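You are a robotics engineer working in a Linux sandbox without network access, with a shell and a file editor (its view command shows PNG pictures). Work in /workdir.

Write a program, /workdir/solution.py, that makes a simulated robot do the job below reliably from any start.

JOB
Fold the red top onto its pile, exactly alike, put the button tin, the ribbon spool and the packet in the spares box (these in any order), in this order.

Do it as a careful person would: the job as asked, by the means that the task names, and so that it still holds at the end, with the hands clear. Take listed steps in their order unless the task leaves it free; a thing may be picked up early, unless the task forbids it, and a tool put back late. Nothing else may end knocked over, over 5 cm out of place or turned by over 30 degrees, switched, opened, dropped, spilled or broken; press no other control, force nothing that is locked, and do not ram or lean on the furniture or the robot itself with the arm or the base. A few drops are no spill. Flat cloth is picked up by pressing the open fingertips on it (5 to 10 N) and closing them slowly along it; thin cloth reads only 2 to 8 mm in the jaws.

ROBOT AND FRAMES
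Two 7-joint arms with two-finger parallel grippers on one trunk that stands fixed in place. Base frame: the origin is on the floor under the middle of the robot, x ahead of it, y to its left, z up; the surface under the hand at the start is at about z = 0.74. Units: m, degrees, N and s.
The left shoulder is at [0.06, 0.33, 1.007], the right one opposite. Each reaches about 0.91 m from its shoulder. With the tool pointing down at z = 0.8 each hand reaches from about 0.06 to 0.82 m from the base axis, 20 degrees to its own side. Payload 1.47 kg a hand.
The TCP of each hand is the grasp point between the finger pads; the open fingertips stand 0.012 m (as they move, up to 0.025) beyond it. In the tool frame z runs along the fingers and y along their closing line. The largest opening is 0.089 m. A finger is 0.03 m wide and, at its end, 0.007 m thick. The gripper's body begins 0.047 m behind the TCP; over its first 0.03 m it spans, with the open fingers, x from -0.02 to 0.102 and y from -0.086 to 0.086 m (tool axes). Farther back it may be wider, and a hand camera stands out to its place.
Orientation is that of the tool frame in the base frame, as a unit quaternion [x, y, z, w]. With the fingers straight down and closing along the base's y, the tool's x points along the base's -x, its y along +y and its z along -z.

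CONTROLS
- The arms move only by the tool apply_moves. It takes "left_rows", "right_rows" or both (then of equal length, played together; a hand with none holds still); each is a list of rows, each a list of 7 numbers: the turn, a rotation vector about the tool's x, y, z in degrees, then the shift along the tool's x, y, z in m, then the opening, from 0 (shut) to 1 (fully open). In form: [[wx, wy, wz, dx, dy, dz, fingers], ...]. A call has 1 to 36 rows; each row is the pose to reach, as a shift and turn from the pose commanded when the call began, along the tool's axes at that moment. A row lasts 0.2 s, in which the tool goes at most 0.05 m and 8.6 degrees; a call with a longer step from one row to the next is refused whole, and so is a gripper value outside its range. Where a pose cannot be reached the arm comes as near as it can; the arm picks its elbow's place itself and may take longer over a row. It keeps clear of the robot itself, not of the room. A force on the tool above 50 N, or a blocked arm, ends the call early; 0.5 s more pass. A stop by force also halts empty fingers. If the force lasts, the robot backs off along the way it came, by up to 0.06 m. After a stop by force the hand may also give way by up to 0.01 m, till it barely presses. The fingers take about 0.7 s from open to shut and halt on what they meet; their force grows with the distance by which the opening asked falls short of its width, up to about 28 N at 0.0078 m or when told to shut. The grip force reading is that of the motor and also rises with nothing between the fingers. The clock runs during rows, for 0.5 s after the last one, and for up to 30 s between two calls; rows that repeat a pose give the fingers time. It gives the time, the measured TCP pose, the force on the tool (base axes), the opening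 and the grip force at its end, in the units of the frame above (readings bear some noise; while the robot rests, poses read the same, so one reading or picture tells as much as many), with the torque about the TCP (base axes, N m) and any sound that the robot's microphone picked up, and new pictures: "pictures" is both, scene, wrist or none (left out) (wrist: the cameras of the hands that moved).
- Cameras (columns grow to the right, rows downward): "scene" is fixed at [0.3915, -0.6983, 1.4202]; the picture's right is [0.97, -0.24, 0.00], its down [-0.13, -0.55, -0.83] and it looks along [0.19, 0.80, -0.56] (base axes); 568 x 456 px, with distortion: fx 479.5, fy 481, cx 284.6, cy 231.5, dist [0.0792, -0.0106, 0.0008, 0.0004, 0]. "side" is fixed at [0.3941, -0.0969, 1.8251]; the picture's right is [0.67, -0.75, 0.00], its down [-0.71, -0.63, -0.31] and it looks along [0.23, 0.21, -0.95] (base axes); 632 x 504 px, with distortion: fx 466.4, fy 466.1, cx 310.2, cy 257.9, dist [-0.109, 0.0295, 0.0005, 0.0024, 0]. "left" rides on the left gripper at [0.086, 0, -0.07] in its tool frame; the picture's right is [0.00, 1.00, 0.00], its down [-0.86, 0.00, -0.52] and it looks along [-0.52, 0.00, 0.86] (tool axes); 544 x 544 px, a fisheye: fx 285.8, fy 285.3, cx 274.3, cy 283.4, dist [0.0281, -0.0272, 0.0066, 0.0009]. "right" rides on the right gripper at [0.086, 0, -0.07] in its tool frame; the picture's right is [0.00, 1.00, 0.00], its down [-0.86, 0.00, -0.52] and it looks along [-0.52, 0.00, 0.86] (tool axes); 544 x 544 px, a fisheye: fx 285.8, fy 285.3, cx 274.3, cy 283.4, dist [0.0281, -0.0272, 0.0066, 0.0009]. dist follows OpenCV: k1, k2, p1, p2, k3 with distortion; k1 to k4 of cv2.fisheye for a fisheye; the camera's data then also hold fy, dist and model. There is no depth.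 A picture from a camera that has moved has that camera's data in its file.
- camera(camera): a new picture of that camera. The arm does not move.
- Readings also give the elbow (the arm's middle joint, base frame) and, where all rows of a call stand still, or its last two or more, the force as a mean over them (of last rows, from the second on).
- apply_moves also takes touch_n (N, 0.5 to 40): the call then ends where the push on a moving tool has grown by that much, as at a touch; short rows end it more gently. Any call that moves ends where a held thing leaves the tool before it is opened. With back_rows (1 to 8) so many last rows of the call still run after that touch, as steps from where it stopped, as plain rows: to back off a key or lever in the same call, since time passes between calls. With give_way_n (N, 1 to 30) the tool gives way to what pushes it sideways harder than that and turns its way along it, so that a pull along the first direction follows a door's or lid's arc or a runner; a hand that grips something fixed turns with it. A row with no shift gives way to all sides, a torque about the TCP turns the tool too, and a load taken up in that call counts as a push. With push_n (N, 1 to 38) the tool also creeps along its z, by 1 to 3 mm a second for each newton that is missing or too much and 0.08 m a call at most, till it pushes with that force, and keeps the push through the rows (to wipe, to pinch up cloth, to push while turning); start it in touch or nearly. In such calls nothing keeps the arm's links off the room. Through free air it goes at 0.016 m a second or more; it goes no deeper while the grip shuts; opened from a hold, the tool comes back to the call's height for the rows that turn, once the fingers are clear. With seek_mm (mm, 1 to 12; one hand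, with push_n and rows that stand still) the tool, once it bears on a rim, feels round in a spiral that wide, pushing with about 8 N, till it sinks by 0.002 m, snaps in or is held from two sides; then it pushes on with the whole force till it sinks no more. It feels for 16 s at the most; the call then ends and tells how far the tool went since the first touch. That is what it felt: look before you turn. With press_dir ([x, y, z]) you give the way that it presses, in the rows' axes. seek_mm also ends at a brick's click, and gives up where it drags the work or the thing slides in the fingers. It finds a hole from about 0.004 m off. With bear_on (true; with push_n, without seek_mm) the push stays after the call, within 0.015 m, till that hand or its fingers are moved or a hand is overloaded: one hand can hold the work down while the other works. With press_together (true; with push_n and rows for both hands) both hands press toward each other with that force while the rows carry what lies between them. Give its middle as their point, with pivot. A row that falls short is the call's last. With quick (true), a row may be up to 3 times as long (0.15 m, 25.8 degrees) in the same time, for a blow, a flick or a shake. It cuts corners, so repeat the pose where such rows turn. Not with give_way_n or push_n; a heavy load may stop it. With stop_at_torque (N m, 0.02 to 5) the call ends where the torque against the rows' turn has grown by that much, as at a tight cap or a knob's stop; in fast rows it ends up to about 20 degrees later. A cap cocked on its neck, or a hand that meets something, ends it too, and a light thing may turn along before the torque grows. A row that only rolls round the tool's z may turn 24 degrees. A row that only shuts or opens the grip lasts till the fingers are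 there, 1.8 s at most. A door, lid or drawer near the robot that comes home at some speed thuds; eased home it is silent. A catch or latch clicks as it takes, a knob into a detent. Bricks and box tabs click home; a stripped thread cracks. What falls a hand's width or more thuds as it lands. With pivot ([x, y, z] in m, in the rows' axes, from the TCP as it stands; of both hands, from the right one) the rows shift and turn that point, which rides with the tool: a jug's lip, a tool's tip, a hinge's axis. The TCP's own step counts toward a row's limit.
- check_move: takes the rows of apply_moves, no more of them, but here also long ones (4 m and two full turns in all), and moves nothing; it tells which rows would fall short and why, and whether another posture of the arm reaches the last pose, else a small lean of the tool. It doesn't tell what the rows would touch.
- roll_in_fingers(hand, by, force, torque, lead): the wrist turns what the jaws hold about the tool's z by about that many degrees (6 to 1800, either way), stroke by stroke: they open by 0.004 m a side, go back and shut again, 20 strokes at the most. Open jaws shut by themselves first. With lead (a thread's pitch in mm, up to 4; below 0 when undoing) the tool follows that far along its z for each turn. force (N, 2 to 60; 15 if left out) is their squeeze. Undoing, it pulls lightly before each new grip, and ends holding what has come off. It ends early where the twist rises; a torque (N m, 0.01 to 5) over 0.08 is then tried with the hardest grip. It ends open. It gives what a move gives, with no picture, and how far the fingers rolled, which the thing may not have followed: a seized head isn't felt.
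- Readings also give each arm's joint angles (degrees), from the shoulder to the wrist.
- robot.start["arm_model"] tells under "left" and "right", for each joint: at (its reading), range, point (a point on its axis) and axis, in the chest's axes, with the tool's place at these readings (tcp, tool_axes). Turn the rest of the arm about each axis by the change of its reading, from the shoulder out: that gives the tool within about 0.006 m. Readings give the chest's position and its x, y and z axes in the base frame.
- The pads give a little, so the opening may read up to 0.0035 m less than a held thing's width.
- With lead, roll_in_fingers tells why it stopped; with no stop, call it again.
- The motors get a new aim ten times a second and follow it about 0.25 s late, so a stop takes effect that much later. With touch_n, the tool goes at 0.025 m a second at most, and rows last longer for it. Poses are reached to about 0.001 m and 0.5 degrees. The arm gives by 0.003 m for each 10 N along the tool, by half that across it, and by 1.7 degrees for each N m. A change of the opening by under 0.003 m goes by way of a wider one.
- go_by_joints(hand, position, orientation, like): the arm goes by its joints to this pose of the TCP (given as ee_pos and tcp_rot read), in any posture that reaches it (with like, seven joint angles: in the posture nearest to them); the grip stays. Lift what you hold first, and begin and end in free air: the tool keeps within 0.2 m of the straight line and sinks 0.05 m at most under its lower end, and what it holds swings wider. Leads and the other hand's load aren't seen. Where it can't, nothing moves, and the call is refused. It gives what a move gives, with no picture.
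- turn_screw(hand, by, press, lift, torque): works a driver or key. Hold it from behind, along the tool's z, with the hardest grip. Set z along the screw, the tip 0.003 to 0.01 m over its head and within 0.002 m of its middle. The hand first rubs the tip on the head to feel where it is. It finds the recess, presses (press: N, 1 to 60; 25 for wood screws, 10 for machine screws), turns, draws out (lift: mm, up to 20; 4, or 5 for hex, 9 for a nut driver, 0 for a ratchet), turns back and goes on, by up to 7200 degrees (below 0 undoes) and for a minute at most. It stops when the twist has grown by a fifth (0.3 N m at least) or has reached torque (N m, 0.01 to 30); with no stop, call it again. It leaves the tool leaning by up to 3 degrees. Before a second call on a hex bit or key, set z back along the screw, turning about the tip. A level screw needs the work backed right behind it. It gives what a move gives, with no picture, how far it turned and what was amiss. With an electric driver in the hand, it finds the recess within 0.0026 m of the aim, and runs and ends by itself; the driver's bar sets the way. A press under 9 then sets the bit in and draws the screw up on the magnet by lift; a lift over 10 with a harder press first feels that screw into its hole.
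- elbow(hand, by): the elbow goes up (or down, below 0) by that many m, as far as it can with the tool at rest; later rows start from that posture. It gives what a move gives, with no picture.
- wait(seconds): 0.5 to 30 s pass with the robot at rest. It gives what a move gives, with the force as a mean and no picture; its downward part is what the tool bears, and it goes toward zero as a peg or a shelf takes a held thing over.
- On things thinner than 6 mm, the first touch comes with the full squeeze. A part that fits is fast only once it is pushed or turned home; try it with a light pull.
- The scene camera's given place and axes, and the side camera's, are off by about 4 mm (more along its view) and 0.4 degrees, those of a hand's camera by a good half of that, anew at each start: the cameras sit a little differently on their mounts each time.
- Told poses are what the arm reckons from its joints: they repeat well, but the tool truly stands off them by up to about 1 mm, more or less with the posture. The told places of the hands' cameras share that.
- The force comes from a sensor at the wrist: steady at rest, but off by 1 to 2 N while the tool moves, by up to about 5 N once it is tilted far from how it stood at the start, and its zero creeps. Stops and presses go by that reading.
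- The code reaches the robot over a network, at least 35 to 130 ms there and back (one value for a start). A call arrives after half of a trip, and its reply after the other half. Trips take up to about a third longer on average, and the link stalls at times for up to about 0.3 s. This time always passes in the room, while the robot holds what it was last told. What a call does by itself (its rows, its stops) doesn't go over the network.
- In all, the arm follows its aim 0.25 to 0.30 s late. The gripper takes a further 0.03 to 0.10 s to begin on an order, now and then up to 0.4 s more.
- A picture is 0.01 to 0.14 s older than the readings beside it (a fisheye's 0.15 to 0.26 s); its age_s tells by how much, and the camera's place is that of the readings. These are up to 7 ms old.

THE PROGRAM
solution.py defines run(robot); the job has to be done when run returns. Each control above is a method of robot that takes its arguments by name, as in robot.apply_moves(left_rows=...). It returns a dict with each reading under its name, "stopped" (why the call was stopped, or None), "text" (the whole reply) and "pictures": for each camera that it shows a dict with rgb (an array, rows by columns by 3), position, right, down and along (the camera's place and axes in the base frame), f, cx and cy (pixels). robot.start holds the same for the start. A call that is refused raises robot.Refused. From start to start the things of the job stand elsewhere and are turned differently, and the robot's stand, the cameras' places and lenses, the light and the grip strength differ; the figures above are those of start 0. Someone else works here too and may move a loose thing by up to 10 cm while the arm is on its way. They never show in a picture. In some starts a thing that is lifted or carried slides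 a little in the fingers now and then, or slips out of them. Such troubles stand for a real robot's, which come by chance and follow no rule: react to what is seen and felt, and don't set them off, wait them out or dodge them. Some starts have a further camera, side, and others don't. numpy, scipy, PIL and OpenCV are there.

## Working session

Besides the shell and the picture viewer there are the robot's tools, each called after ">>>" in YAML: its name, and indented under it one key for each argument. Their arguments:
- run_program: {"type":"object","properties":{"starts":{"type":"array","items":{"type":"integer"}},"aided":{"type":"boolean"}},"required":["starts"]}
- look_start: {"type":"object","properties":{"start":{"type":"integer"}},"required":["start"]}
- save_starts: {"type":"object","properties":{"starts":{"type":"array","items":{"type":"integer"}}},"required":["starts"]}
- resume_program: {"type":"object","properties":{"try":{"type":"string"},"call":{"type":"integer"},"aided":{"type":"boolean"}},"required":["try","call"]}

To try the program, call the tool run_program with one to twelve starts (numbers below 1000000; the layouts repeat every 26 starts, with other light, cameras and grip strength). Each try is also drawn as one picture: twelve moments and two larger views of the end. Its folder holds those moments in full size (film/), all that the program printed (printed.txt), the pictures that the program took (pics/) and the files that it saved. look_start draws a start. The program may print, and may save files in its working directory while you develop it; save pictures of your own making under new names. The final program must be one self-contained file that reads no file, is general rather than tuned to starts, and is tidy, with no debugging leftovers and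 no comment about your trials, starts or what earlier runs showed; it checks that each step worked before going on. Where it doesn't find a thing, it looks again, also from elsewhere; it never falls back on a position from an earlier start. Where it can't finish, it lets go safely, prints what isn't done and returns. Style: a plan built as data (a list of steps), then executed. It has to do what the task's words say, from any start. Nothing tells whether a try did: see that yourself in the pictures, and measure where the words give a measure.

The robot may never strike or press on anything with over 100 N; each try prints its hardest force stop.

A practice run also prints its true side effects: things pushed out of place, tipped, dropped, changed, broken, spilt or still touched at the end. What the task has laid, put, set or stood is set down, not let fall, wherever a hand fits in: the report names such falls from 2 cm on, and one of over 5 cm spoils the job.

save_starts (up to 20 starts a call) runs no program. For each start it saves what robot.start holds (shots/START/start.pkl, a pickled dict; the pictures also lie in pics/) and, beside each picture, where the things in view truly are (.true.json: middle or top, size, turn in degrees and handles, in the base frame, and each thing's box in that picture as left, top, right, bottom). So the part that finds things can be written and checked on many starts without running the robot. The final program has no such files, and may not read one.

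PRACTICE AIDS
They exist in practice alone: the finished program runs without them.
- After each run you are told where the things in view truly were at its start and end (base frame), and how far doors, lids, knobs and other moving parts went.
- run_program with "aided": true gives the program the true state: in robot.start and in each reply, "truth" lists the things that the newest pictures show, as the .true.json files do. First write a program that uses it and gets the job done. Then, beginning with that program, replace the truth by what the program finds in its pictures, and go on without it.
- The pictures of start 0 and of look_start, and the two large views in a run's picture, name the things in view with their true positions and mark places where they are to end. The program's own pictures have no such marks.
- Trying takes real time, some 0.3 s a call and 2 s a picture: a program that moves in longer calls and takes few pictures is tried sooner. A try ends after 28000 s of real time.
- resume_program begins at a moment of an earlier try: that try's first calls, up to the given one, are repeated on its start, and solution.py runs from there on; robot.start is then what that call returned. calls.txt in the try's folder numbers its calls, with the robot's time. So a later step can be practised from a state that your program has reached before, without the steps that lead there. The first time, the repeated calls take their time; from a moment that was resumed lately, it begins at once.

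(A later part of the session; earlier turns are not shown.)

```bash
cd /workdir/dev; cat c2_cloth.py; cat e15.py; cat hook.py; cat show.py; cat mk.sh
```

```text
# ---------------------------------------------------------------- the red top

V = {}
Nip = namedtuple("Nip", "anchor outward yaw lean")  # where the inner finger stays, and the way to the outer one
UPRIGHT = np.zeros(2)


class Flat:
    """A top that lies flat: u runs from its shoulders to its hem, v to the left of its middle line."""

    def __init__(self, patch, angle=0):
        self.origin, self.angle = patch.mean(0), angle
        self.take(patch)
        for _ in range(2):
            self.take(patch, *(self.line(1, 0.13) + self.line(-1, 0.13)) / 2)

    def take(self, patch, slope=0.0, shift=0.0):
        """Move the middle line, and measure a patch along it."""
        self.origin = self.origin + shift * unit(self.angle + 90)
        self.angle += math.degrees(math.atan(slope))
        self.u, self.v = unit(self.angle), unit(self.angle + 90)
        u, v = (patch - self.origin) @ self.u, (patch - self.origin) @ self.v
        if abs(v).min() > 0.01:
            raise Crumpled("the red top doesn't lie straight")
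        neck, hem = np.percentile(u[abs(v) < 0.08], [0, 100])
        self.origin, self.length, self.points = self.origin + neck * self.u, hem - neck, np.c_[u - neck, v]

    def follow(self, patch, side):
        """Take the patch seen after a fold, going by the edge on the side that wasn't touched."""
        before = self.line(side, 0.2)
        self.take(patch)
        self.take(patch, *self.line(side, 0.2) - before)

    def at(self, u, v):
        return self.origin + u * self.u + v * self.v

    def edge(self, side, u, within=0.003):
        """How far the cloth reaches out to one side."""
        return np.max(side * self.points[abs(self.points[:, 0] - u) < within, 1], initial=0)

    def end(self, v):
        """How far the cloth reaches from the shoulders."""
        return np.max(self.points[abs(self.points[:, 1] - v) < 0.003, 0], initial=0)

    def line(self, side, span):
        """Slope and offset of one side's edge, over a span from the hem."""
        cuts = self.length - np.arange(0.05, span, 0.01)
        return np.polyfit(cuts, [side * self.edge(side, u) for u in cuts], 1)


class Top:
    """The steps that take the red top from a heap to its pile."""

    def __init__(self, arms, table):
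        self.arms, self.table = arms, table
        self.heap = self.neck = self.flat = None

    def note(self, *a):
        pass

    def survey(self):
        """Choose the place for folding and find the pile and the heap."""
        for hand in reversed(HANDS):
            self.arms.settle(hand, parked(hand))
        picture = self.arms.look("left", (0.45, 0.25))
        near, left = table_edges(picture)
        self.neck = np.array([max(0.245, near - 0.01), min(left - 0.29, 0.225)])
        self.table.find_pile()
        self.heap = self.cloth(picture).mean(0)

    def needs(self, xy, margin):
        """Whether places lie where the top is going to be handled."""
        return ((xy[..., 1] > self.neck[1] - 0.255 - margin) | (np.linalg.norm(xy - self.heap, axis=-1) < 0.17 + margin)
                | (np.linalg.norm(xy - (0.41, self.neck[1] - 0.24), axis=-1) < 0.11 + margin))

    def cloth(self, picture, height=0.004):
        """The places that the top covers, by this picture or else by others."""
        for picture in chain([picture], self.table.views()):
            for patch in red_patches(picture, TABLE + height):
                if length(patch.mean(0) - self.table.pile.xy) > 0.15:
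                    return patch
        raise Trouble("the red top isn't in view")

    def see(self, ahead=0.29, height=0.004):
        patch = self.cloth(self.arms.look("left", self.neck + (ahead, 0)), height)
        self.note("look")
        return patch

    def nip(self, nips, opening=0.5, height=0.004, least=0.002):
        """Press the open fingertips on the cloth and draw the outer one up to the inner one."""
        arms, gap = self.arms, opening * JAW / 2
        down = {hand: reach(hand, nip.anchor + nip.outward * gap, TABLE + height, nip.yaw, nip.lean, opening, True)
                for hand, nip in nips.items()}

        def over(rise):
            return {hand: state + pose((0, 0), clearance(state) + rise, 0, UPRIGHT, 0) for hand, state in down.items()}

        above = {hand: reach(hand, state[:2], TABLE + 0.14, state[3], state[4:6], opening) for hand, state in down.items()}
        shut = {hand: pose(down[hand][:2] - gap * turned(nip.outward, down[hand][3] - nip.yaw), grip=0) for hand, nip in nips.items()}
        arms.move(above, over(0.016), {**over(0), "rows": 2})
        arms.move({"rows": 3, **{hand: pose() for hand in nips}}, {"rows": 5, **shut}, push_n=6)
        self.note("shut")
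        if min(map(arms.width, nips)) < least:
            raise Trouble("the fingers caught too little cloth")

    def release(self, ways, sweep, opening=0.35):
        """Open with the inner finger still, stroke the pinched edge out flat, and rise."""
        start, gap = {hand: self.arms.state[hand] for hand in ways}, opening * JAW / 2

        def away(distance, rise):
            return {hand: reach(hand, state[:2] + ways[hand] * distance, state[2] + rise, state[3], state[4:6], opening)
                    for hand, state in start.items()}

        self.note("release")
        self.arms.move(away(0, 0), {**away(gap + sweep, 0.004), "rows": 3}, away(gap + sweep, 0.1))

    def spread(self):
        """Hang the top between the hands by its sleeve ends and draw it down onto the table."""
        arms = self.arms
        near, far = heap_ends(self.cloth(arms.look("left", self.heap - (0.06, 0))))
        line, centre, hang = heading(far - near), (near + far) / 2, np.array([V['hang'], self.neck[1]])
        nips = {"left": Nip(near + turned((0.032, 0.013), line), unit(line + 225), line + 135, 20 * unit(line - 45)),
                "right": Nip(far + turned((-0.032, 0.01), line), unit(line + 8), line + 98, 20 * unit(line + 98))}
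        yaws = {"left": 60, "right": 220}

        def both(middle, z, half, share=1.0):
            return {hand: reach(hand, middle + SIDE[hand] * half * unit(90 + (90 + line) * (1 - share)), TABLE + z,
                                (1 - share) * nip.yaw + share * yaws[hand], (1 - share) * nip.lean + (share * min(0, 150 * (middle[0] - 0.38)), 0))
                    for hand, nip in nips.items()}

        def pull():
            return (arms.force("right") - arms.force("left"))[1]

        arms.move({hand: reach(hand, nip.anchor + 0.03 * nip.outward + (0, 0.1 * SIDE[hand]), 0.95, nip.yaw, nip.lean, 0.5)
                   for hand, nip in nips.items()})
        self.nip(nips)
        arms.move(both(centre, 0.12, 0.11, 0.05), both(centre, 0.26, 0.15, 0.3), both((centre + hang) / 2, 0.38, 0.19, 0.75),
                  both(hang, 0.4, 0.214))
        slack = min(pull(), 2)
        for half in np.arange(0.224, 0.27, 0.007):
            arms.move(both(hang, 0.4, half))
            if pull() > slack + 2.5:
                break
        self.note("taut", half, pull())
        arms.move(*[both(np.array([x, hang[1]]), z, half - 0.004) for x, z in V['lay']], speed=0.2)
        self.release({hand: unit(90 * side) for hand, side in SIDE.items()}, 0.005)

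    def turn_over(self):
        """The shoulders lie face down under the body: turn the body off them like a page."""
        top = Flat(self.see(0.2), 180)
        self.note("flat", top.origin, top.angle, top.length, top.edge(1, 0.18))
        angle = top.angle - 180
        ahead, across = unit(angle), unit(angle + 90)
        apart = V['apart']
        hems = {hand: top.at(top.end(-side * (apart - 0.01)) - V['bite'], -side * apart) for hand, side in SIDE.items()}
        if V['abreast']:
            nips = {hand: Nip(hems[hand], -ahead, 180 + 90 * side + angle, -12 * side * across) for hand, side in SIDE.items()}
        else:
            nips = {hand: Nip(hems[hand], side * across, 180 + angle, -15 * ahead) for hand, side in SIDE.items()}
        hem = np.mean(list(hems.values()), axis=0)
        page = (top.origin - hem) @ ahead
        back = np.clip(top.origin[0] - self.neck[0] - 0.12, 0, max(0, hem[0] - V['nearest']))

        def both(u, z, pitch):
            return {hand: reach(hand, nip.anchor + (u - back) * ahead, TABLE + z, nip.yaw, nip.lean * V['abreast'] + pitch * ahead)
                    for hand, nip in nips.items()}

        for hand, nip in nips.items():
            self.arms.settle(hand, reach(hand, nip.anchor + 0.06 * ahead, 0.93, nip.yaw, nip.lean, 0.5))
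        self.nip(nips)
        self.arms.move(both(0, 0.015, -28), speed=0.1)
        self.note("dragged", "scene")
        self.arms.move(both(0.45 * page, 0.5 * page, -15), both(page, 0.82 * page, 0), both(1.5 * page + 0.02, 0.55 * page, 0),
                       both(2 * page + V['drag'], 0.008, 0), speed=0.2)
        self.release({hand: ahead if V['abreast'] else nip.outward for hand, nip in nips.items()}, 0.012 if V['abreast'] else 0.005)
        top = self.flat = Flat(self.see())
        self.note("flat", top.origin, top.angle, top.length, top.edge(1, 0.3), top.edge(-1, 0.1, 0.1), top.edge(1, 0.1, 0.1))
        if top.length < 0.38:
            raise Crumpled("the shoulders didn't open out")

    def fold_in(self, side, anchor, target, rise, sweep):
        top = self.flat
        outward, yaw = side * top.v, 180 + top.angle
        self.nip({"left": Nip(anchor, outward, yaw, UPRIGHT)})
        self.arms.move(*[{"left": reach("left", anchor + (target - anchor) * share, TABLE + 0.013 + height * rise, yaw, 30 * share * outward)}
                         for share, height in ((0.4, 1), (0.56, 1), (1, 0))])
        self.release({"left": -outward}, sweep)
        top.follow(self.see(height=0.008), -side)
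        self.note("side", top.origin, top.angle, np.array([[top.edge(s, u, 0.01) for u in (0.06, 0.13, 0.2, 0.3, 0.38)] for s in (-1, 1)]))

    def fold_side(self, side):
        """Lay one sleeve across the back; the side of the body follows it."""
        top = self.flat
        points = top.points[top.points[:, 0] < 0.26] * (1, side)
        u, v = points[abs(points[:, 1] - points[:, 1].max() + 0.033) < 0.003].mean(0)
        self.fold_in(side, top.at(u, side * v), top.at(u + V['down'], side * (2 * V['edge'] - v)), 0.72 * (v - V['edge']), 0.012)
        u, v = farthest(top.points[top.points[:, 0] > 0.3] * (1, side), unit(80))
        if v > V['seam']:
            target = np.interp(v, (0.1, 0.15), (0.072, 0.045))
            self.fold_in(side, top.at(u - 0.035, side * (v - 0.032)), top.at(top.length - 0.045, side * target), 0.03 + 0.3 * (v - 0.1), 0.02)

    def abreast(self, middle, z, angle, apart, grip=KEEP, pitch=0):
        """Both hands side by side, leaning toward each other, their fingers closing along the heading."""
        return {hand: reach(hand, middle + apart * side * unit(angle + 90), z, 180 + 90 * side + angle,
                            pitch * unit(angle) - 12 * side * unit(angle + 90), grip) for hand, side in SIDE.items()}

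    def nip_end(self, middle, angle, apart, opening, height, least):
        across = unit(angle + 90)
        above = self.abreast(middle, 0.95, angle, apart + 0.05, opening)
        self.arms.move({"left": above["left"]})
        self.arms.settle("right", above["right"])
        self.nip({hand: Nip(middle + apart * side * across, unit(angle), 180 + 90 * side + angle, -12 * side * across)
                  for hand, side in SIDE.items()}, opening, height, least)

    def halve(self):
        """Lay the hem over onto the shoulders."""
        top, bite, fold = self.flat, 0.03, V['fold']
        right, left = (top.edge(side, top.length - 0.035) for side in (-1, 1))
        middle, apart = (left - right) / 2, max(0.052, (left + right) / 2 - 0.022)
        hem = np.median([top.end(middle + v) for v in (-0.04, 0, 0.04)])
        flap = hem - bite - fold
        self.nip_end(top.at(hem - bite, middle), top.angle, apart, 0.5, 0.005, 0.002)
        way = [(0.2 * flap, 0.75 * flap), (0.012 - 0.15 * flap, 0.8 * flap), (0.012 - 0.85 * flap, 0.035), (0.012 - flap, 0.014)]
        self.arms.move(*[self.abreast(top.at(fold + u, 0), TABLE + 0.012 + z, top.angle, min(apart, V['gather'])) for u, z in way], speed=0.15)
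        self.release({hand: -top.u for hand in HANDS}, 0.02)

    def stack(self):
        """Hang the packet by its fold and draw it down onto the pile, which turns its front up."""
        arms, pile, top = self.arms, self.table.pile, self.flat
        patch = self.see(0.2, 0.014)
        u, v = (patch - top.origin) @ top.u, (patch - top.origin) @ top.v
        fold = np.median([u[abs(v - cut) < 0.003].max() for cut in (-0.05, 0, 0.05)])
        right, left = np.percentile(v[abs(u - fold + 0.025) < 0.004], [0, 100])
        middle, apart, size = (left + right) / 2, max(0.052, (left - right) / 2 - 0.022), fold - u.min()
        self.note("packet", fold, size, middle, left - right)
        self.nip_end(top.at(fold - 0.034, middle), top.angle, apart, 0.55, 0.007, 0.004)
        drop = V['fold'] + 0.003
        arms.move(*[self.abreast(top.at(fold - back, middle), z, top.angle, apart)
                    for back, z in ((0.07, TABLE + 0.06), (0.145, TABLE + 0.85 * drop), (0.145, pile.level + drop + 0.04))], speed=0.18)
        self.note("hang", "scene")
        ahead = unit(pile.angle)
        arms.move(self.abreast(pile.xy + 0.15 * ahead, pile.level + drop + 0.035, pile.angle, apart), speed=0.2)
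        way = [(0.15, drop - 0.012), (0.085, drop - 0.03), (0.008, drop - 0.095), (-0.056, 0.04), (-0.073, 0.018)]
        arms.move(*[self.abreast(pile.xy + x * ahead, pile.level + z, pile.angle, apart) for x, z in way], speed=0.12)
        self.release({hand: -ahead for hand in HANDS}, 0.012)
        arms.move({"left": pose((0.42, 0.05), 1.02, 220, UPRIGHT), "right": reach("right", pile.xy - (0, 0.05), 1.0, 130)})
        arms.look("right", pile.xy - (0.02, 0), 1.05)
        self.note("end", "scene")

def LAY(x0,drag=0.0): return [(x0-0.02,0.36),(x0-0.02,0.32),(x0+0.06,0.25),(x0+0.19,0.11),(x0+0.265+drag,0.035),(x0+0.29+drag,0.008)]
V.update(hang=0.42,edge=0.086,down=0.0,seam=0.1,fold=0.2,gather=0.064,apart=0.125,bite=0.016,abreast=0,nearest=0.165,drag=0.035,lay=LAY(0.28))
AB=dict(abreast=1,bite=0.028)
VAR={28:{},29:dict(lay=LAY(0.22)),30:dict(lay=LAY(0.21),nearest=0.5),31:dict(lay=LAY(0.24,0.04)),32:dict(AB),36:dict(AB,apart=0.1,down=0.01),45:dict(lay=LAY(0.25,-0.02),apart=0.11,down=0.01),38:dict(AB,lay=LAY(0.25,0.02),apart=0.11,drag=0.05),
 40:dict(lay=LAY(0.2,0.02),drag=0.05,down=0.02),37:dict(lay=LAY(0.31,0.01)),41:dict(AB,apart=0.135,lay=LAY(0.26,0.01),edge=0.082),50:dict(lay=LAY(0.23,0.01),edge=0.082)}
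def main(robot):
    s=which(robot); V.update(VAR[s]); log(s,VAR[s])
    A=Arms(robot); T=Table(A); J=Top(A,T)
    J.survey()
    if s in(50,): T.clear(J.needs)
    try:
        J.spread(); J.turn_over(); J.fold_side(-1); J.fold_side(1); J.halve(); J.stack()
    except Exception:
        log(traceback.format_exc()[-500:]); A.move({h:pose(grip=0.5) for h in HANDS}); A.rise(1.0)
import time, traceback
def log(*a):
    with open('log.txt','a') as f: print(*[np.round(v,3).tolist() if isinstance(v,(float,np.ndarray)) else v for v in a],file=f)
class Spy:
    def __init__(s,robot): s.r=robot; s.truth=robot.start.get('truth'); s.start=robot.start; s.Refused=robot.Refused; s.fresh=False; s.t0=time.time(); s.text=''
    def __getattr__(s,name):
        def call(**k):
            r=getattr(s.r,name)(**k)
            if r.get('truth'): s.truth=r['truth']; s.fresh|=name=='camera'
            if name=='apply_moves':
                t=[l for l in r['text'].split('\n') if l.strip() and not l.startswith(('left_','right_','chest','time'))]
                t=' '.join(t)
                if 'reach' in t or 'short' in t or (r['stopped'] and 'as was asked' not in t): log('   TEXT',t[:260],r['left_joint angles'],r['right_joint angles'])
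            return r
        return call
def note(self,tag,*a):
    A=self.arms; S=A.robot; r=A.reading
    for cam in ('scene','side'):
        if any(isinstance(x,str) and x==cam for x in a): S.camera(camera=cam)
    log(f"[{tag}] {r['time']:.0f}/{time.time()-S.t0:.0f}",*[f"{h[0]}:{np.round(A.state[h][:3],3).tolist()} y{A.state[h][3]:.0f} l{np.round(A.state[h][4:6]).astype(int).tolist()} Fz{A.force(h)[2]:.0f} w{A.width(h)*1000:.1f} j{r[h+'_joint angles'][2]:.0f}".replace(', ',',') for h in HANDS if A.width(h)<0.08],*a)
    if S.fresh:
        S.fresh=False; o=[]
        for t in S.truth:
            if isinstance(self,Table):
                for th in [self.box,*self.spares]:
                    if th.name==t['name'] and 'centre' in t and th.xy is not None and getattr(th,'score',None) is not None:
                        o.append(f"{th.name[-4:]} {th.score:.2f} {np.round((th.xy-t['centre'][:2])*1000).astype(int)}"+(f"a{wrap(th.angle-t['yaw'],90):.0f}" if len(th.size)>1 else '')+(f" t{t['tilt']}" if t['tilt'] else '')); th.score=None
            elif t['name']=='red top': log('   top',str(t['own_corners']).replace(' ',''),'neck',t['neck'],'open',t['lies_open'],'z',t['top_z'])
        if o: log('   ',' | '.join(o))
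Top.note=Table.note=note
def which(robot): return min(KEYS,key=lambda k:np.linalg.norm(np.array(KEYS[k])-robot.start['left_ee_pos']))
def run(robot):
    try: main(Spy(robot))
    except Exception: log(traceback.format_exc()[-400:]); print('failed')
"""show.py RUN idx [starts]: a.png = cloth stages (chosen indices; E = on the pile; S = from the scene camera)"""
import sys,glob,re,subprocess,os
from geo import *; from mont import mont; from fin import fin,br,PILES
run=sys.argv[1]; D=sorted(glob.glob(f'/workdir/runs/{run}_start*'),key=lambda d:int(re.search(r'start(\d+)',d).group(1)))
if len(sys.argv)>3: D=[d for d in D if d.split('start')[1] in sys.argv[3].split(',')]
idx=sys.argv[2].split(','); A=[];L=[]; w=int(os.environ.get('W',300)); res=0.6/w
pos=lambda f:np.array(json.load(open(f[:-3]+'json'))['position'])
for d in D:
    s=int(re.search(r'start(\d+)',d).group(1)); P=PILES[s%26]
    r=[f for f in sorted(glob.glob(d+'/pics/*_right.png'))[1:] if np.linalg.norm(pos(f)[:2]-(P[0]+0.066,P[1]))<0.05 and abs(pos(f)[2]-1.144)<0.01]
    l=[f for f in sorted(glob.glob(d+'/pics/*_left.png'))[1:] if pos(f)[2]>1.21 and pos(f)[0]>0.5]
    k=[i for i,f in enumerate(l) if pos(f)[0]>0.6]; l=l[k[0]:] if k else []
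    for i in idx:
        im,lab=np.zeros((w,w,3),np.uint8),''
        if i=='E':
            if len(r)>1 or (r and os.environ.get('R')): im=fin(r[-1],z=0.828,half=0.16); lab=r[-1][-13:-10]
        elif i=='S':
            f=sorted(glob.glob(d+'/pics/*_scene.png'))[-1]; p=load(f); c=project(p,[*P[:2],0.8]); n=int(p['f']*0.36/np.linalg.norm(p['position']-[*P[:2],0.8]))
            im=br(cv2.getRectSubPix(p['rgb'],(n,n),tuple(map(float,c)))[...,::-1])
        elif -len(l)<=int(i)<len(l):
            p=load(l[int(i)]); y=p['position'][1]; im=grid(br(ortho(p,z=0.745,x0=0.18,x1=0.78,y0=y-0.3,y1=y+0.3,res=res)[...,::-1]),0.78,y+0.3,res); lab=l[int(i)][-12:-9]
        A.append(im); L.append(f'{s} {lab}')
mont(A,'/workdir/dev/a.png',(1800//w)//len(idx)*len(idx),w,L)
cd /workdir/dev; python mkkeys.py; cat c1_base.py c1b_things.py c3_spares.py c2_cloth.py keys.py hook.py $1 > ../solution.py
```

```bash
cd /workdir/dev; cat c1b_things.py c3_spares.py; cat fin.py geo.py mont.py crop.py fake.py; sh mk.sh e15.py
```

```text
class Thing:
    """A rigid thing, known by its outline and by the looks of bands along it.

    A band is (look, from, to, weight), in metres outward from the outline.
    """

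    def __init__(self, name, size, level, least, *bands):
        self.name, self.size, self.level, self.least, self.bands = name, size, TABLE + level, least, bands
        self.angles = [0] if len(size) == 1 else range(0, 90, 3) if size[0] == size[1] else range(0, 180, 6)
        self.xy, self.angle = None, 0

    def outside(self, offsets, angle):
        """How far places, given from its middle, lie outside its outline."""
        if len(self.size) == 1:
            return np.linalg.norm(offsets, axis=-1) - self.size[0] / 2
        return (abs(offsets @ np.array([unit(angle), unit(angle + 90)]).T) - np.divide(self.size, 2)).max(-1)

    def spot(self, picture, near=None, within=0.13):
        """Look for it in a picture and note its place; tells whether it was there."""
        step = 0.0025 if near is None else 0.001
        spans = [(0.25, 0.98), (-0.75, 0.5)] if near is None else np.add.outer(near, np.array([-1, 1]) * (within + self.size[0]))
        xy = grid(*spans, step)
        fields = looks(picture, xy, self.level)
        half = round((0.7 * self.size[0] + 0.01) / step) * step
        offsets = grid((-half, half + step / 2), (-half, half + step / 2), step)
        allowed = ndimage.minimum_filter(fields["seen"], round(1.2 * self.size[0] / step))
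        if near is not None:
            allowed &= np.linalg.norm(xy - near, axis=2) < within

        def side_fit(distance, way):
            facing = offsets @ way > 0.5 * np.linalg.norm(offsets, axis=2)
            masks = [facing * np.clip(np.minimum(distance - low, high - distance) / step + 0.5, 0, 1)
                     for _, low, high, _ in self.bands]
            return sum(cv2.filter2D(fields[look], -1, np.float32(weight * mask / mask.sum()))
                       for (look, _, _, weight), mask in zip(self.bands, masks))

        def fit(angle):
            distance = self.outside(offsets, angle)
            sides = [side_fit(distance, unit(angle + turn)) for turn in range(0, 360, 90)]
            return allowed * (np.min(sides, axis=0) + np.mean(sides, axis=0)) / 2

        angle = max(self.angles[::2 if near is None else 1], key=lambda angle: fit(angle).max())
        scores = fit(angle)
        self.score = scores.max()
        if scores.max() < self.least:
            return False
        best = xy.reshape(-1, 2)[scores.argmax()]
        self.xy = xy[(scores > 0.85 * scores.max()) & (np.linalg.norm(xy - best, axis=2) < 0.02)].mean(0)
        self.angle = angle
        return True


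def looks(picture, xy, z):
    """How teal, how warm (wood or orange) and how white each place is."""
    red, green, blue = np.moveaxis(cv2.GaussianBlur(tints(picture, xy, z), (0, 0), 0.6) + 1e-3, -1, 0)
    return {"teal": np.clip((0.76 * green - red) / 0.1, 0, 1),
            "warm": np.clip(np.minimum(red / blue - 1.2, 3 * (0.95 - blue / green)) / 0.3, 0, 1),
            "white": np.minimum(red, blue),
            "seen": green > 0.002}


def spares():
    return [Thing("ribbon spool", (0.044,), 0.029, 0.14, ("white", -0.005, 0, 1), ("white", 0, 0.005, -1), ("warm", -0.005, 0, -0.5)),
            Thing("button tin", (0.04,), 0.018, 0.35, ("teal", -0.01, 0, 1), ("teal", 0, 0.01, -0.5)),
            Thing("packet", (0.055, 0.035), 0.025, 0.75, ("warm", -0.004, 0, 0.8), ("warm", -1, -0.006, -1), ("white", -1, -0.006, 0.5))]


def spares_box():
    return Thing("spares box", (0.14, 0.14), 0.043, 0.5, ("warm", -0.008, 0, 1), ("warm", 0, 0.008, -0.7))


def rectangle(patch):
    """Middle, heading of the long side (the one nearest to ahead) and size of the rectangle around a patch."""
    middle, size, angle = cv2.minAreaRect(patch.astype(np.float32))
    return np.array(middle), wrap(angle + 90 * (size[1] > size[0]), 180), sorted(size, reverse=True)


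def squareness(patch):
    return len(patch) * 0.002 ** 2 / np.prod(rectangle(patch)[2])


def level_at(xy, first, second):
    """The height of a patterned surface: the level on which two pictures of it agree best."""
    places = xy + grid((-0.07, 0.07), (-0.06, 0.06), 0.002)
    return max(np.arange(TABLE, TABLE + 0.16, 0.002), key=lambda z: np.corrcoef(
        [sample(picture, places, z)[..., 1].ravel() for picture in (first, second)])[0, 1])


class Table:
    """What is known of the things on the table, and the handling of the small ones."""

    VIEWS = [("right", (0.6, -0.17)), ("left", (0.6, 0.15)), ("right", (0.6, -0.45)),
             ("right", (0.42, -0.15)), ("left", (0.44, 0.3))]
    PLACES = {"ribbon spool": (0.033, 0.023), "button tin": (-0.034, 0.024), "packet": (0, -0.027)}  # in the box

    def __init__(self, arms):
        self.arms = arms
        self.spares, self.box, self.pile = spares(), spares_box(), None

    def note(self, *a):
        pass

    def views(self):
        return (self.arms.look(hand, xy, 1.1) for hand, xy in self.VIEWS)

    def find(self, *things):
        for picture in self.views():
            things = [thing for thing in things if not thing.spot(picture)]
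            self.note("find")
            if not things:
                return picture
        raise Trouble(f"the {things[0].name} isn't in view")

    def find_pile(self):
        for first in self.views():
            for patch in red_patches(first, TABLE + 0.06):
                if squareness(patch) > 0.79:
                    above = self.arms.look("right", patch.mean(0) - (0.02, 0), 1.05)
                    top = level_at(patch.mean(0), first, above)
                    xy, angle, size = rectangle(min(red_patches(above, top - 0.003), default=patch,
                                                    key=lambda other: length(other.mean(0) - patch.mean(0))))
                    self.pile = Thing("pile", size, top - TABLE, 0)
                    self.pile.xy, self.pile.angle = xy, angle
                    self.note("pile", xy, angle, np.array(size), top, squareness(patch))
                    return
        raise Trouble("the pile isn't in view")

    def free_place(self, picture, hand, thing, taken):
        """A bare, even place near a thing that the hand reaches, away from where taken() is true."""
        xy = grid((0.42, 0.86), (self.pile.xy[1] - 0.2, 0.2), 0.004)
        fields = looks(picture, xy, TABLE + 0.01)
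        uneven = ndimage.morphological_gradient(fields["white"], 3) > 0.12
        room = 0.004 * ndimage.distance_transform_edt(np.pad(~uneven & fields["seen"], 1))[1:-1, 1:-1]
        for other in [self.box, self.pile, *self.spares]:
            room = np.minimum(room, other.outside(xy - other.xy, other.angle) - 0.05 * (other is self.pile))
        far = np.linalg.norm(xy - SHOULDER[hand][:2], axis=2) - 0.72
        cost = np.linalg.norm(xy - thing.xy, axis=2) - 12 * np.minimum(room, 0.058) + 4 * np.maximum(far, 0) + 9 * taken(xy)
        return xy.reshape(-1, 2)[cost.argmin()]

    def hold_on(self, hand, thing):
        """The turn of the hand that leaves it most room around a thing, and the thing's width that way."""
        easy = heading(thing.xy - SHOULDER[hand][:2]) + 180
        if len(thing.size) == 1:
            holds = [(easy + turn, thing.size[0]) for turn in range(-90, 91, 10)]
        else:
            holds = [(easy + wrap(thing.angle + 90 * turn - easy), thing.size[1 - turn % 2]) for turn in range(4)]

        def merit(hold):
            yaw, width = hold

            def points(along, across):
                return thing.xy + [a * side * unit(yaw + 90) - b * unit(yaw) for a in along for b in across for side in (-1, 1)]

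            fingers = points(width / 2 + np.array([0.004, 0.012, 0.02, 0.028]), (-0.015, 0, 0.015))
            room = min(abs(other.outside(fingers - other.xy, other.angle)).min()
                       for other in [self.box, *self.spares] if other is not thing)
            body = self.pile.outside(points((0, 0.08), (-0.03, 0.04, 0.11)) - self.pile.xy, self.pile.angle).min()
            return 3 * min(room, 0.015) + min(body, 0.02) - width - (abs(yaw - easy) / 300) ** 4

        return max(holds, key=merit)

    def close_look(self, hand, thing, over):
        """Find a thing from just above it, or from beside that if glare hides it."""
        for aside in (0, 0.06, -0.06):
            place = over[:2] + aside * unit(over[3] + 90)
            self.arms.move({hand: reach(hand, place, over[2] + abs(aside) / 2, over[3], over[4:6], over[6])}, {hand: pose()})
            if thing.spot(self.arms.picture(hand), thing.xy, 0.06):
                self.arms.move({hand: over})
                return
            self.note("gone", thing.name, thing.score)
        raise Trouble(f"the {thing.name} is no longer there")

    def pick(self, hand, thing):
        """Take a thing up; tells the pose in which it was gripped."""
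        arms = self.arms
        for _ in range(4):
            expected = thing.xy
            yaw, width = self.hold_on(hand, thing)
            over = reach(hand, thing.xy, TABLE + 0.11, yaw, grip=min(1, (width + 0.026) / JAW))
            arms.move({hand: reach(hand, thing.xy, TABLE + 0.16, yaw)})
            self.close_look(hand, thing, over)
            self.note("over", thing.name, thing.xy - expected)
            if length(thing.xy - expected) < 0.012:
                break
        over[:2], over[2] = thing.xy, TABLE + 0.045
        over[3] += wrap(thing.angle - yaw, 90) * (len(thing.size) > 1)
        arms.move({hand: over})
        ground = arms.touch(hand, TABLE + 0.012, TABLE - 0.012)
        if ground > TABLE + 0.014:
            self.note("landed", ground)
            raise Trouble(f"a finger came down on something beside the {thing.name}")
        over[6] = width / JAW
        over[2] = ground + 0.004 + clearance(over)
        arms.move({hand: pose(z=over[2])}, {hand: pose(grip=over[6] - 0.15), "rows": 4}, {hand: pose(grip=0)})
        self.note("gripped", ground)
        if not width - 0.022 < arms.width(hand) < width + 0.008:
            raise Slipped(f"the fingers didn't get the {thing.name}")
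        return over, over[2] - ground

    def put(self, hand, held, xy, yaw, highest):
        """Carry what is held low over the table and set it down; tells whether it came low enough."""
        arms, (grasp, rise) = self.arms, held
        lean = turned(grasp[4:6], yaw - grasp[3])
        arms.move({hand: pose(z=TABLE + 0.048 + rise)}, {hand: pose(xy, TABLE + 0.056 + rise, yaw, lean)}, speed=0.15)
        self.note("carried")
        if arms.width(hand) < 0.012:
            raise Slipped("the hand is empty")
        arms.touch(hand, TABLE + 0.02 + rise, TABLE - 0.006 + rise)
        self.note("down", arms.state[hand][2] - rise)
        if arms.state[hand][2] - rise > highest:
            return False
        arms.move({hand: pose(z=arms.state[hand][2] + 0.001, grip=(arms.width(hand) + 0.011) / JAW), "rows": 2},
                  {hand: pose(), "rows": 3}, {hand: pose(z=TABLE + 0.07), "speed": 0.1})
        return True

    def carry(self, hand, thing, xy, angle=None):
        held = self.pick(hand, thing)
        yaw = held[0][3]
        if angle is not None:
            yaw = 180 + angle + wrap(yaw - thing.angle, 180) * (len(thing.size) > 1)
        if not self.put(hand, held, xy, yaw, TABLE + 0.028):
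            self.put(hand, held, held[0][:2], held[0][3], math.inf)
            raise Trouble(f"the place for the {thing.name} wasn't free")
        thing.xy = xy

    def clear(self, taken):
        """Move the spares aside that lie where taken() is true."""
        for _ in range(5):
            picture = self.find(self.box, *self.spares)
            in_the_way = [thing for thing in self.spares if taken(thing.xy, 0)]
            if not in_the_way:
                return
            thing = min(in_the_way, key=lambda thing: length(thing.xy - SHOULDER["right"][:2]))
            far = {hand: length(thing.xy - SHOULDER[hand][:2]) for hand in HANDS}
            hand = "left" if far["right"] > max(0.79, far["left"]) else "right"
            self.carry(hand, thing, self.free_place(picture, hand, thing, lambda xy: taken(xy, 0.025)))
        raise Trouble("the place for folding isn't clear")

    def boxed(self, thing):
        """Look into the box: tells whether the thing lies in it."""
        for _ in range(2):
            picture = self.arms.look("right", self.box.xy - (0.08, 0), 1.0)
            if self.box.spot(picture, self.box.xy, 0.05):
                seen = [spare for spare in self.spares if spare.spot(picture)]
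                self.note("box")
                if thing not in seen:
                    self.find(thing)
                return self.box.outside(thing.xy - self.box.xy, self.box.angle) < -0.016
            self.find(self.box)
        raise Trouble("the spares box isn't in view")

    def put_away(self, name):
        thing = next(spare for spare in self.spares if spare.name == name)
        if self.boxed(thing):
            return
        angle = wrap(self.box.angle, 90)
        ahead, left = self.PLACES[name]
        self.carry("right", thing, self.box.xy + ahead * unit(angle) + left * unit(angle + 90), angle)
        if not self.boxed(thing):
            raise Trouble(f"the {name} isn't in the box")

import sys,re
from geo import *; from mont import mont
exec(open('/workdir/dev/piles.py').read())
def br(im): return (255*np.clip(im/np.percentile(im,90)*0.85,0,1)**0.7).astype(np.uint8)
def fin(f,z=0.822,n=400,half=0.18):
    s=int(re.search(r'start(\d+)',f).group(1))%26; x,y,a=PILES[s][:3]; res=2*half/n
    im=np.ascontiguousarray(br(ortho(load(f),z=z,x0=x-half,x1=x+half,y0=y-half,y1=y+half,res=res)[...,::-1]))
    a=np.radians(a+90); u=np.array([np.cos(a),np.sin(a)]); v=np.array([-u[1],u[0]])
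    for m,c in ((0,(0,255,0)),(0.015,(0,255,255))):
        P=np.array([(0.1145+m)*i*u+(0.0945+m)*j*v for i,j in((1,1),(1,-1),(-1,-1),(-1,1))])
        cv2.polylines(im,[np.int32(np.c_[(half-P[:,1])/res,(half-P[:,0])/res])],True,c,1)
    return im
if __name__=='__main__':
    fs=sys.argv[2:]
    mont([fin(f) for f in fs],'/workdir/dev/b.png',int(sys.argv[1]),400,[f.split('/')[-3]+' '+f.split('/')[-1][:3] for f in fs])
import numpy as np, cv2, json, pickle, glob
def project(pic, P):
    P=np.asarray(P,float); d=P-np.asarray(pic['position'])
    x=d@np.asarray(pic['right']); y=d@np.asarray(pic['down']); z=d@np.asarray(pic['along'])
    k=np.asarray(pic.get('dist',np.zeros(5))); fy=pic.get('fy',pic['f'])
    if pic.get('model')=='fisheye':
        r=np.hypot(x,y)+1e-12; t=np.arctan2(r,z); t2=t*t
        td=t*(1+t2*(k[0]+t2*(k[1]+t2*(k[2]+t2*k[3]))))
        u,v=td*x/r,td*y/r; ok=t<1.2
    else:
        ok=z>0.05; z=np.where(ok,z,1); a,b=x/z,y/z; r2=a*a+b*b; ok&=r2<1.2
        g=1+r2*(k[0]+r2*(k[1]+r2*k[4]))
        u=a*g+2*k[2]*a*b+k[3]*(r2+2*a*a); v=b*g+k[2]*(r2+2*b*b)+2*k[3]*a*b
    return np.stack([np.where(ok,pic['f']*u+pic['cx'],-9),np.where(ok,fy*v+pic['cy'],-9)],-1)
def ortho(pic,z=0.74,x0=0.0,x1=1.1,y0=-0.9,y1=0.9,res=0.003):
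    X,Y=np.meshgrid(np.arange(x1,x0,-res),np.arange(y1,y0,-res),indexing='ij')
    uv=project(pic,np.stack([X,Y,np.full_like(X,z)],-1)).astype(np.float32)
    return cv2.remap(pic['rgb'],uv[...,0],uv[...,1],cv2.INTER_CUBIC)
def load(fn):
    p=json.load(open(fn[:-4]+'.json')); p['rgb']=cv2.imread(fn)[...,::-1].copy()
    for k in ('position','right','down','along','dist'):
        if k in p: p[k]=np.array(p[k])
    return p
def truth(s):
    T={}
    for f in sorted(glob.glob(f'/workdir/shots/{s}/pics/*.true.json')):
        for t in json.load(open(f))['things']:
            T[(t['name'],str(t.get('centre')))]=t
    return list(T.values())
def start(s): return pickle.load(open(f'/workdir/shots/{s}/start.pkl','rb'))
def grid(im,x1,y1,res,step=0.1):
    im=np.ascontiguousarray(im)
    for x in np.arange(-1,1.5,step):
        r=int(round((x1-x)/res))
        if 0<=r<im.shape[0]: im[r,::4]=(255,255,0); cv2.putText(im,'%.2g'%round(x,2),(0,r),0,0.35,(255,255,0))
    for y in np.arange(-1,1.5,step):
        c=int(round((y1-y)/res))
        if 0<=c<im.shape[1]: im[::4,c]=(255,255,0); cv2.putText(im,'%.2g'%round(y,2),(c,im.shape[0]-3),0,0.3,(255,255,0))
    return im
def things(s):
    L=truth(s%26); T={t['name']:t for t in L if 'centre' in t}
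    for t in L:
        if t['name']=='spares box' and 'top' in t and 'spares box' not in T: T['spares box']=dict(centre=[*t['top'][:2],t['top'][2]+0.013],size=[.14,.14,.035],yaw=t['yaw'],tilt=0)
    return T
import sys,cv2,numpy as np
def mont(files,out,cols=4,w=480,labels=None):
    ims=[]
    for i,f in enumerate(files):
        im=cv2.imread(f) if isinstance(f,str) else f
        if im is None: im=np.zeros((100,100,3),np.uint8)
        s=w/im.shape[1]; im=cv2.resize(im,None,fx=s,fy=s,interpolation=cv2.INTER_AREA if s<1 else cv2.INTER_CUBIC)
        lab=labels[i] if labels else (f[-28:] if isinstance(f,str) else str(i))
        cv2.putText(im,lab,(3,14),0,0.45,(0,255,255),1,cv2.LINE_AA)
        ims.append(im)
    h=max(i.shape[0] for i in ims); w=max(i.shape[1] for i in ims)
    rows=(len(ims)+cols-1)//cols
    M=np.zeros((rows*h,cols*w,3),np.uint8)
    for i,im in enumerate(ims): M[i//cols*h:i//cols*h+im.shape[0],i%cols*w:i%cols*w+im.shape[1]]=im
    cv2.imwrite(out,M)
if __name__=='__main__':
    mont(sys.argv[4:],sys.argv[1],int(sys.argv[2]),int(sys.argv[3]))
from geo import *; from mont import mont
def crop(f,P,half=0.3):
    p=load(f); c=project(p,np.array(P)); d=np.linalg.norm(p['position']-P); r=int(p['f']*half/d)
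    im=cv2.getRectSubPix(p['rgb'],(2*r,int(1.6*r)),tuple(map(float,c)))[...,::-1]
    return np.ascontiguousarray((255*np.clip(im/np.percentile(im,90)*0.85,0,1)**0.8).astype(np.uint8))
"""dry run: kinematics-free fake robot replaying stored pictures, to catch python errors"""
import sys,numpy as np,geo,copy,os
from scipy.spatial.transform import Rotation as R
class Fake:
    class Refused(Exception): pass
    def __init__(s,st,pics):
        s.start=geo.start(st); s.r={k:v for k,v in s.start.items() if k not in('pictures','truth')}; s.r.update(stopped=None,text=''); s.pics=pics[1:]; s.right=pics[0]; s.thick=0.0045; s.yaw={}
    def fix(s,h):
        sg=1 if h=='left' else -1; p=np.array(s.r[h+'_ee_pos']); x=R.from_quat(s.r[h+'_tcp_rot']).apply([1,0,0])
        j=sg*((np.degrees(np.arctan2(x[1],x[0])-np.arctan2(p[1]-0.33*sg,p[0]-0.06))+180)%360-180)
        if abs(j)>165: print('wrist limit',h,round(j),s.r['time'])
        s.r[h+'_joint angles']=[0]*6+[j]
    def go_by_joints(s,hand,position,orientation,like=None):
        s.r[hand+'_ee_pos']=position; s.r[hand+'_tcp_rot']=orientation; s.fix(hand); s.r['time']+=3; return dict(s.r)
    def apply_moves(s,left_rows=None,right_rows=None,**k):
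        if 'touch_n' in k: s.thick=0.038
        if 'push_n' in k: s.thick=0.0045
        for h,rows in(('left',left_rows),('right',right_rows)):
            if not rows: continue
            a=np.vstack([np.zeros(7),rows]); assert not np.isnan(a).any()
            assert np.linalg.norm(np.diff(a[:,3:6],axis=0),axis=1).max()<=0.05*(3 if k.get("quick") else 1)
            Q=R.from_rotvec(a[:,:3],degrees=True); assert np.degrees((Q[:-1].inv()*Q[1:]).magnitude()).max()<=8.6*(3 if k.get("quick") else 1)
            r=R.from_quat(s.r[h+'_tcp_rot']); s.r[h+'_ee_pos']=(s.r[h+'_ee_pos']+r.apply(a[-1,3:6])).tolist(); s.r[h+'_tcp_rot']=(r*Q[-1]).as_quat().tolist()
            s.r[h+'_gripper_width']=max(s.thick,a[-1,6]*0.089); s.fix(h); n=len(rows)
        s.r['time']+=0.2*n+0.6; return dict(s.r)
    def camera(s,camera):
        f=s.pics.pop(0) if camera=='left' and len(s.pics)>1 else s.pics[0]
        if camera=='right': f=s.right
        return {'pictures':{camera:geo.load(f)}}
if __name__=='__main__':
    G={}; exec(open('../solution.py').read(),G)
    if os.path.exists('log.txt'): os.remove('log.txt')
    if os.environ.get('NOSP'): G['Table'].put_away=lambda s,n:None
    G['run'](Fake(int(sys.argv[1]),sys.argv[2:])); print(open('log.txt').read())
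```

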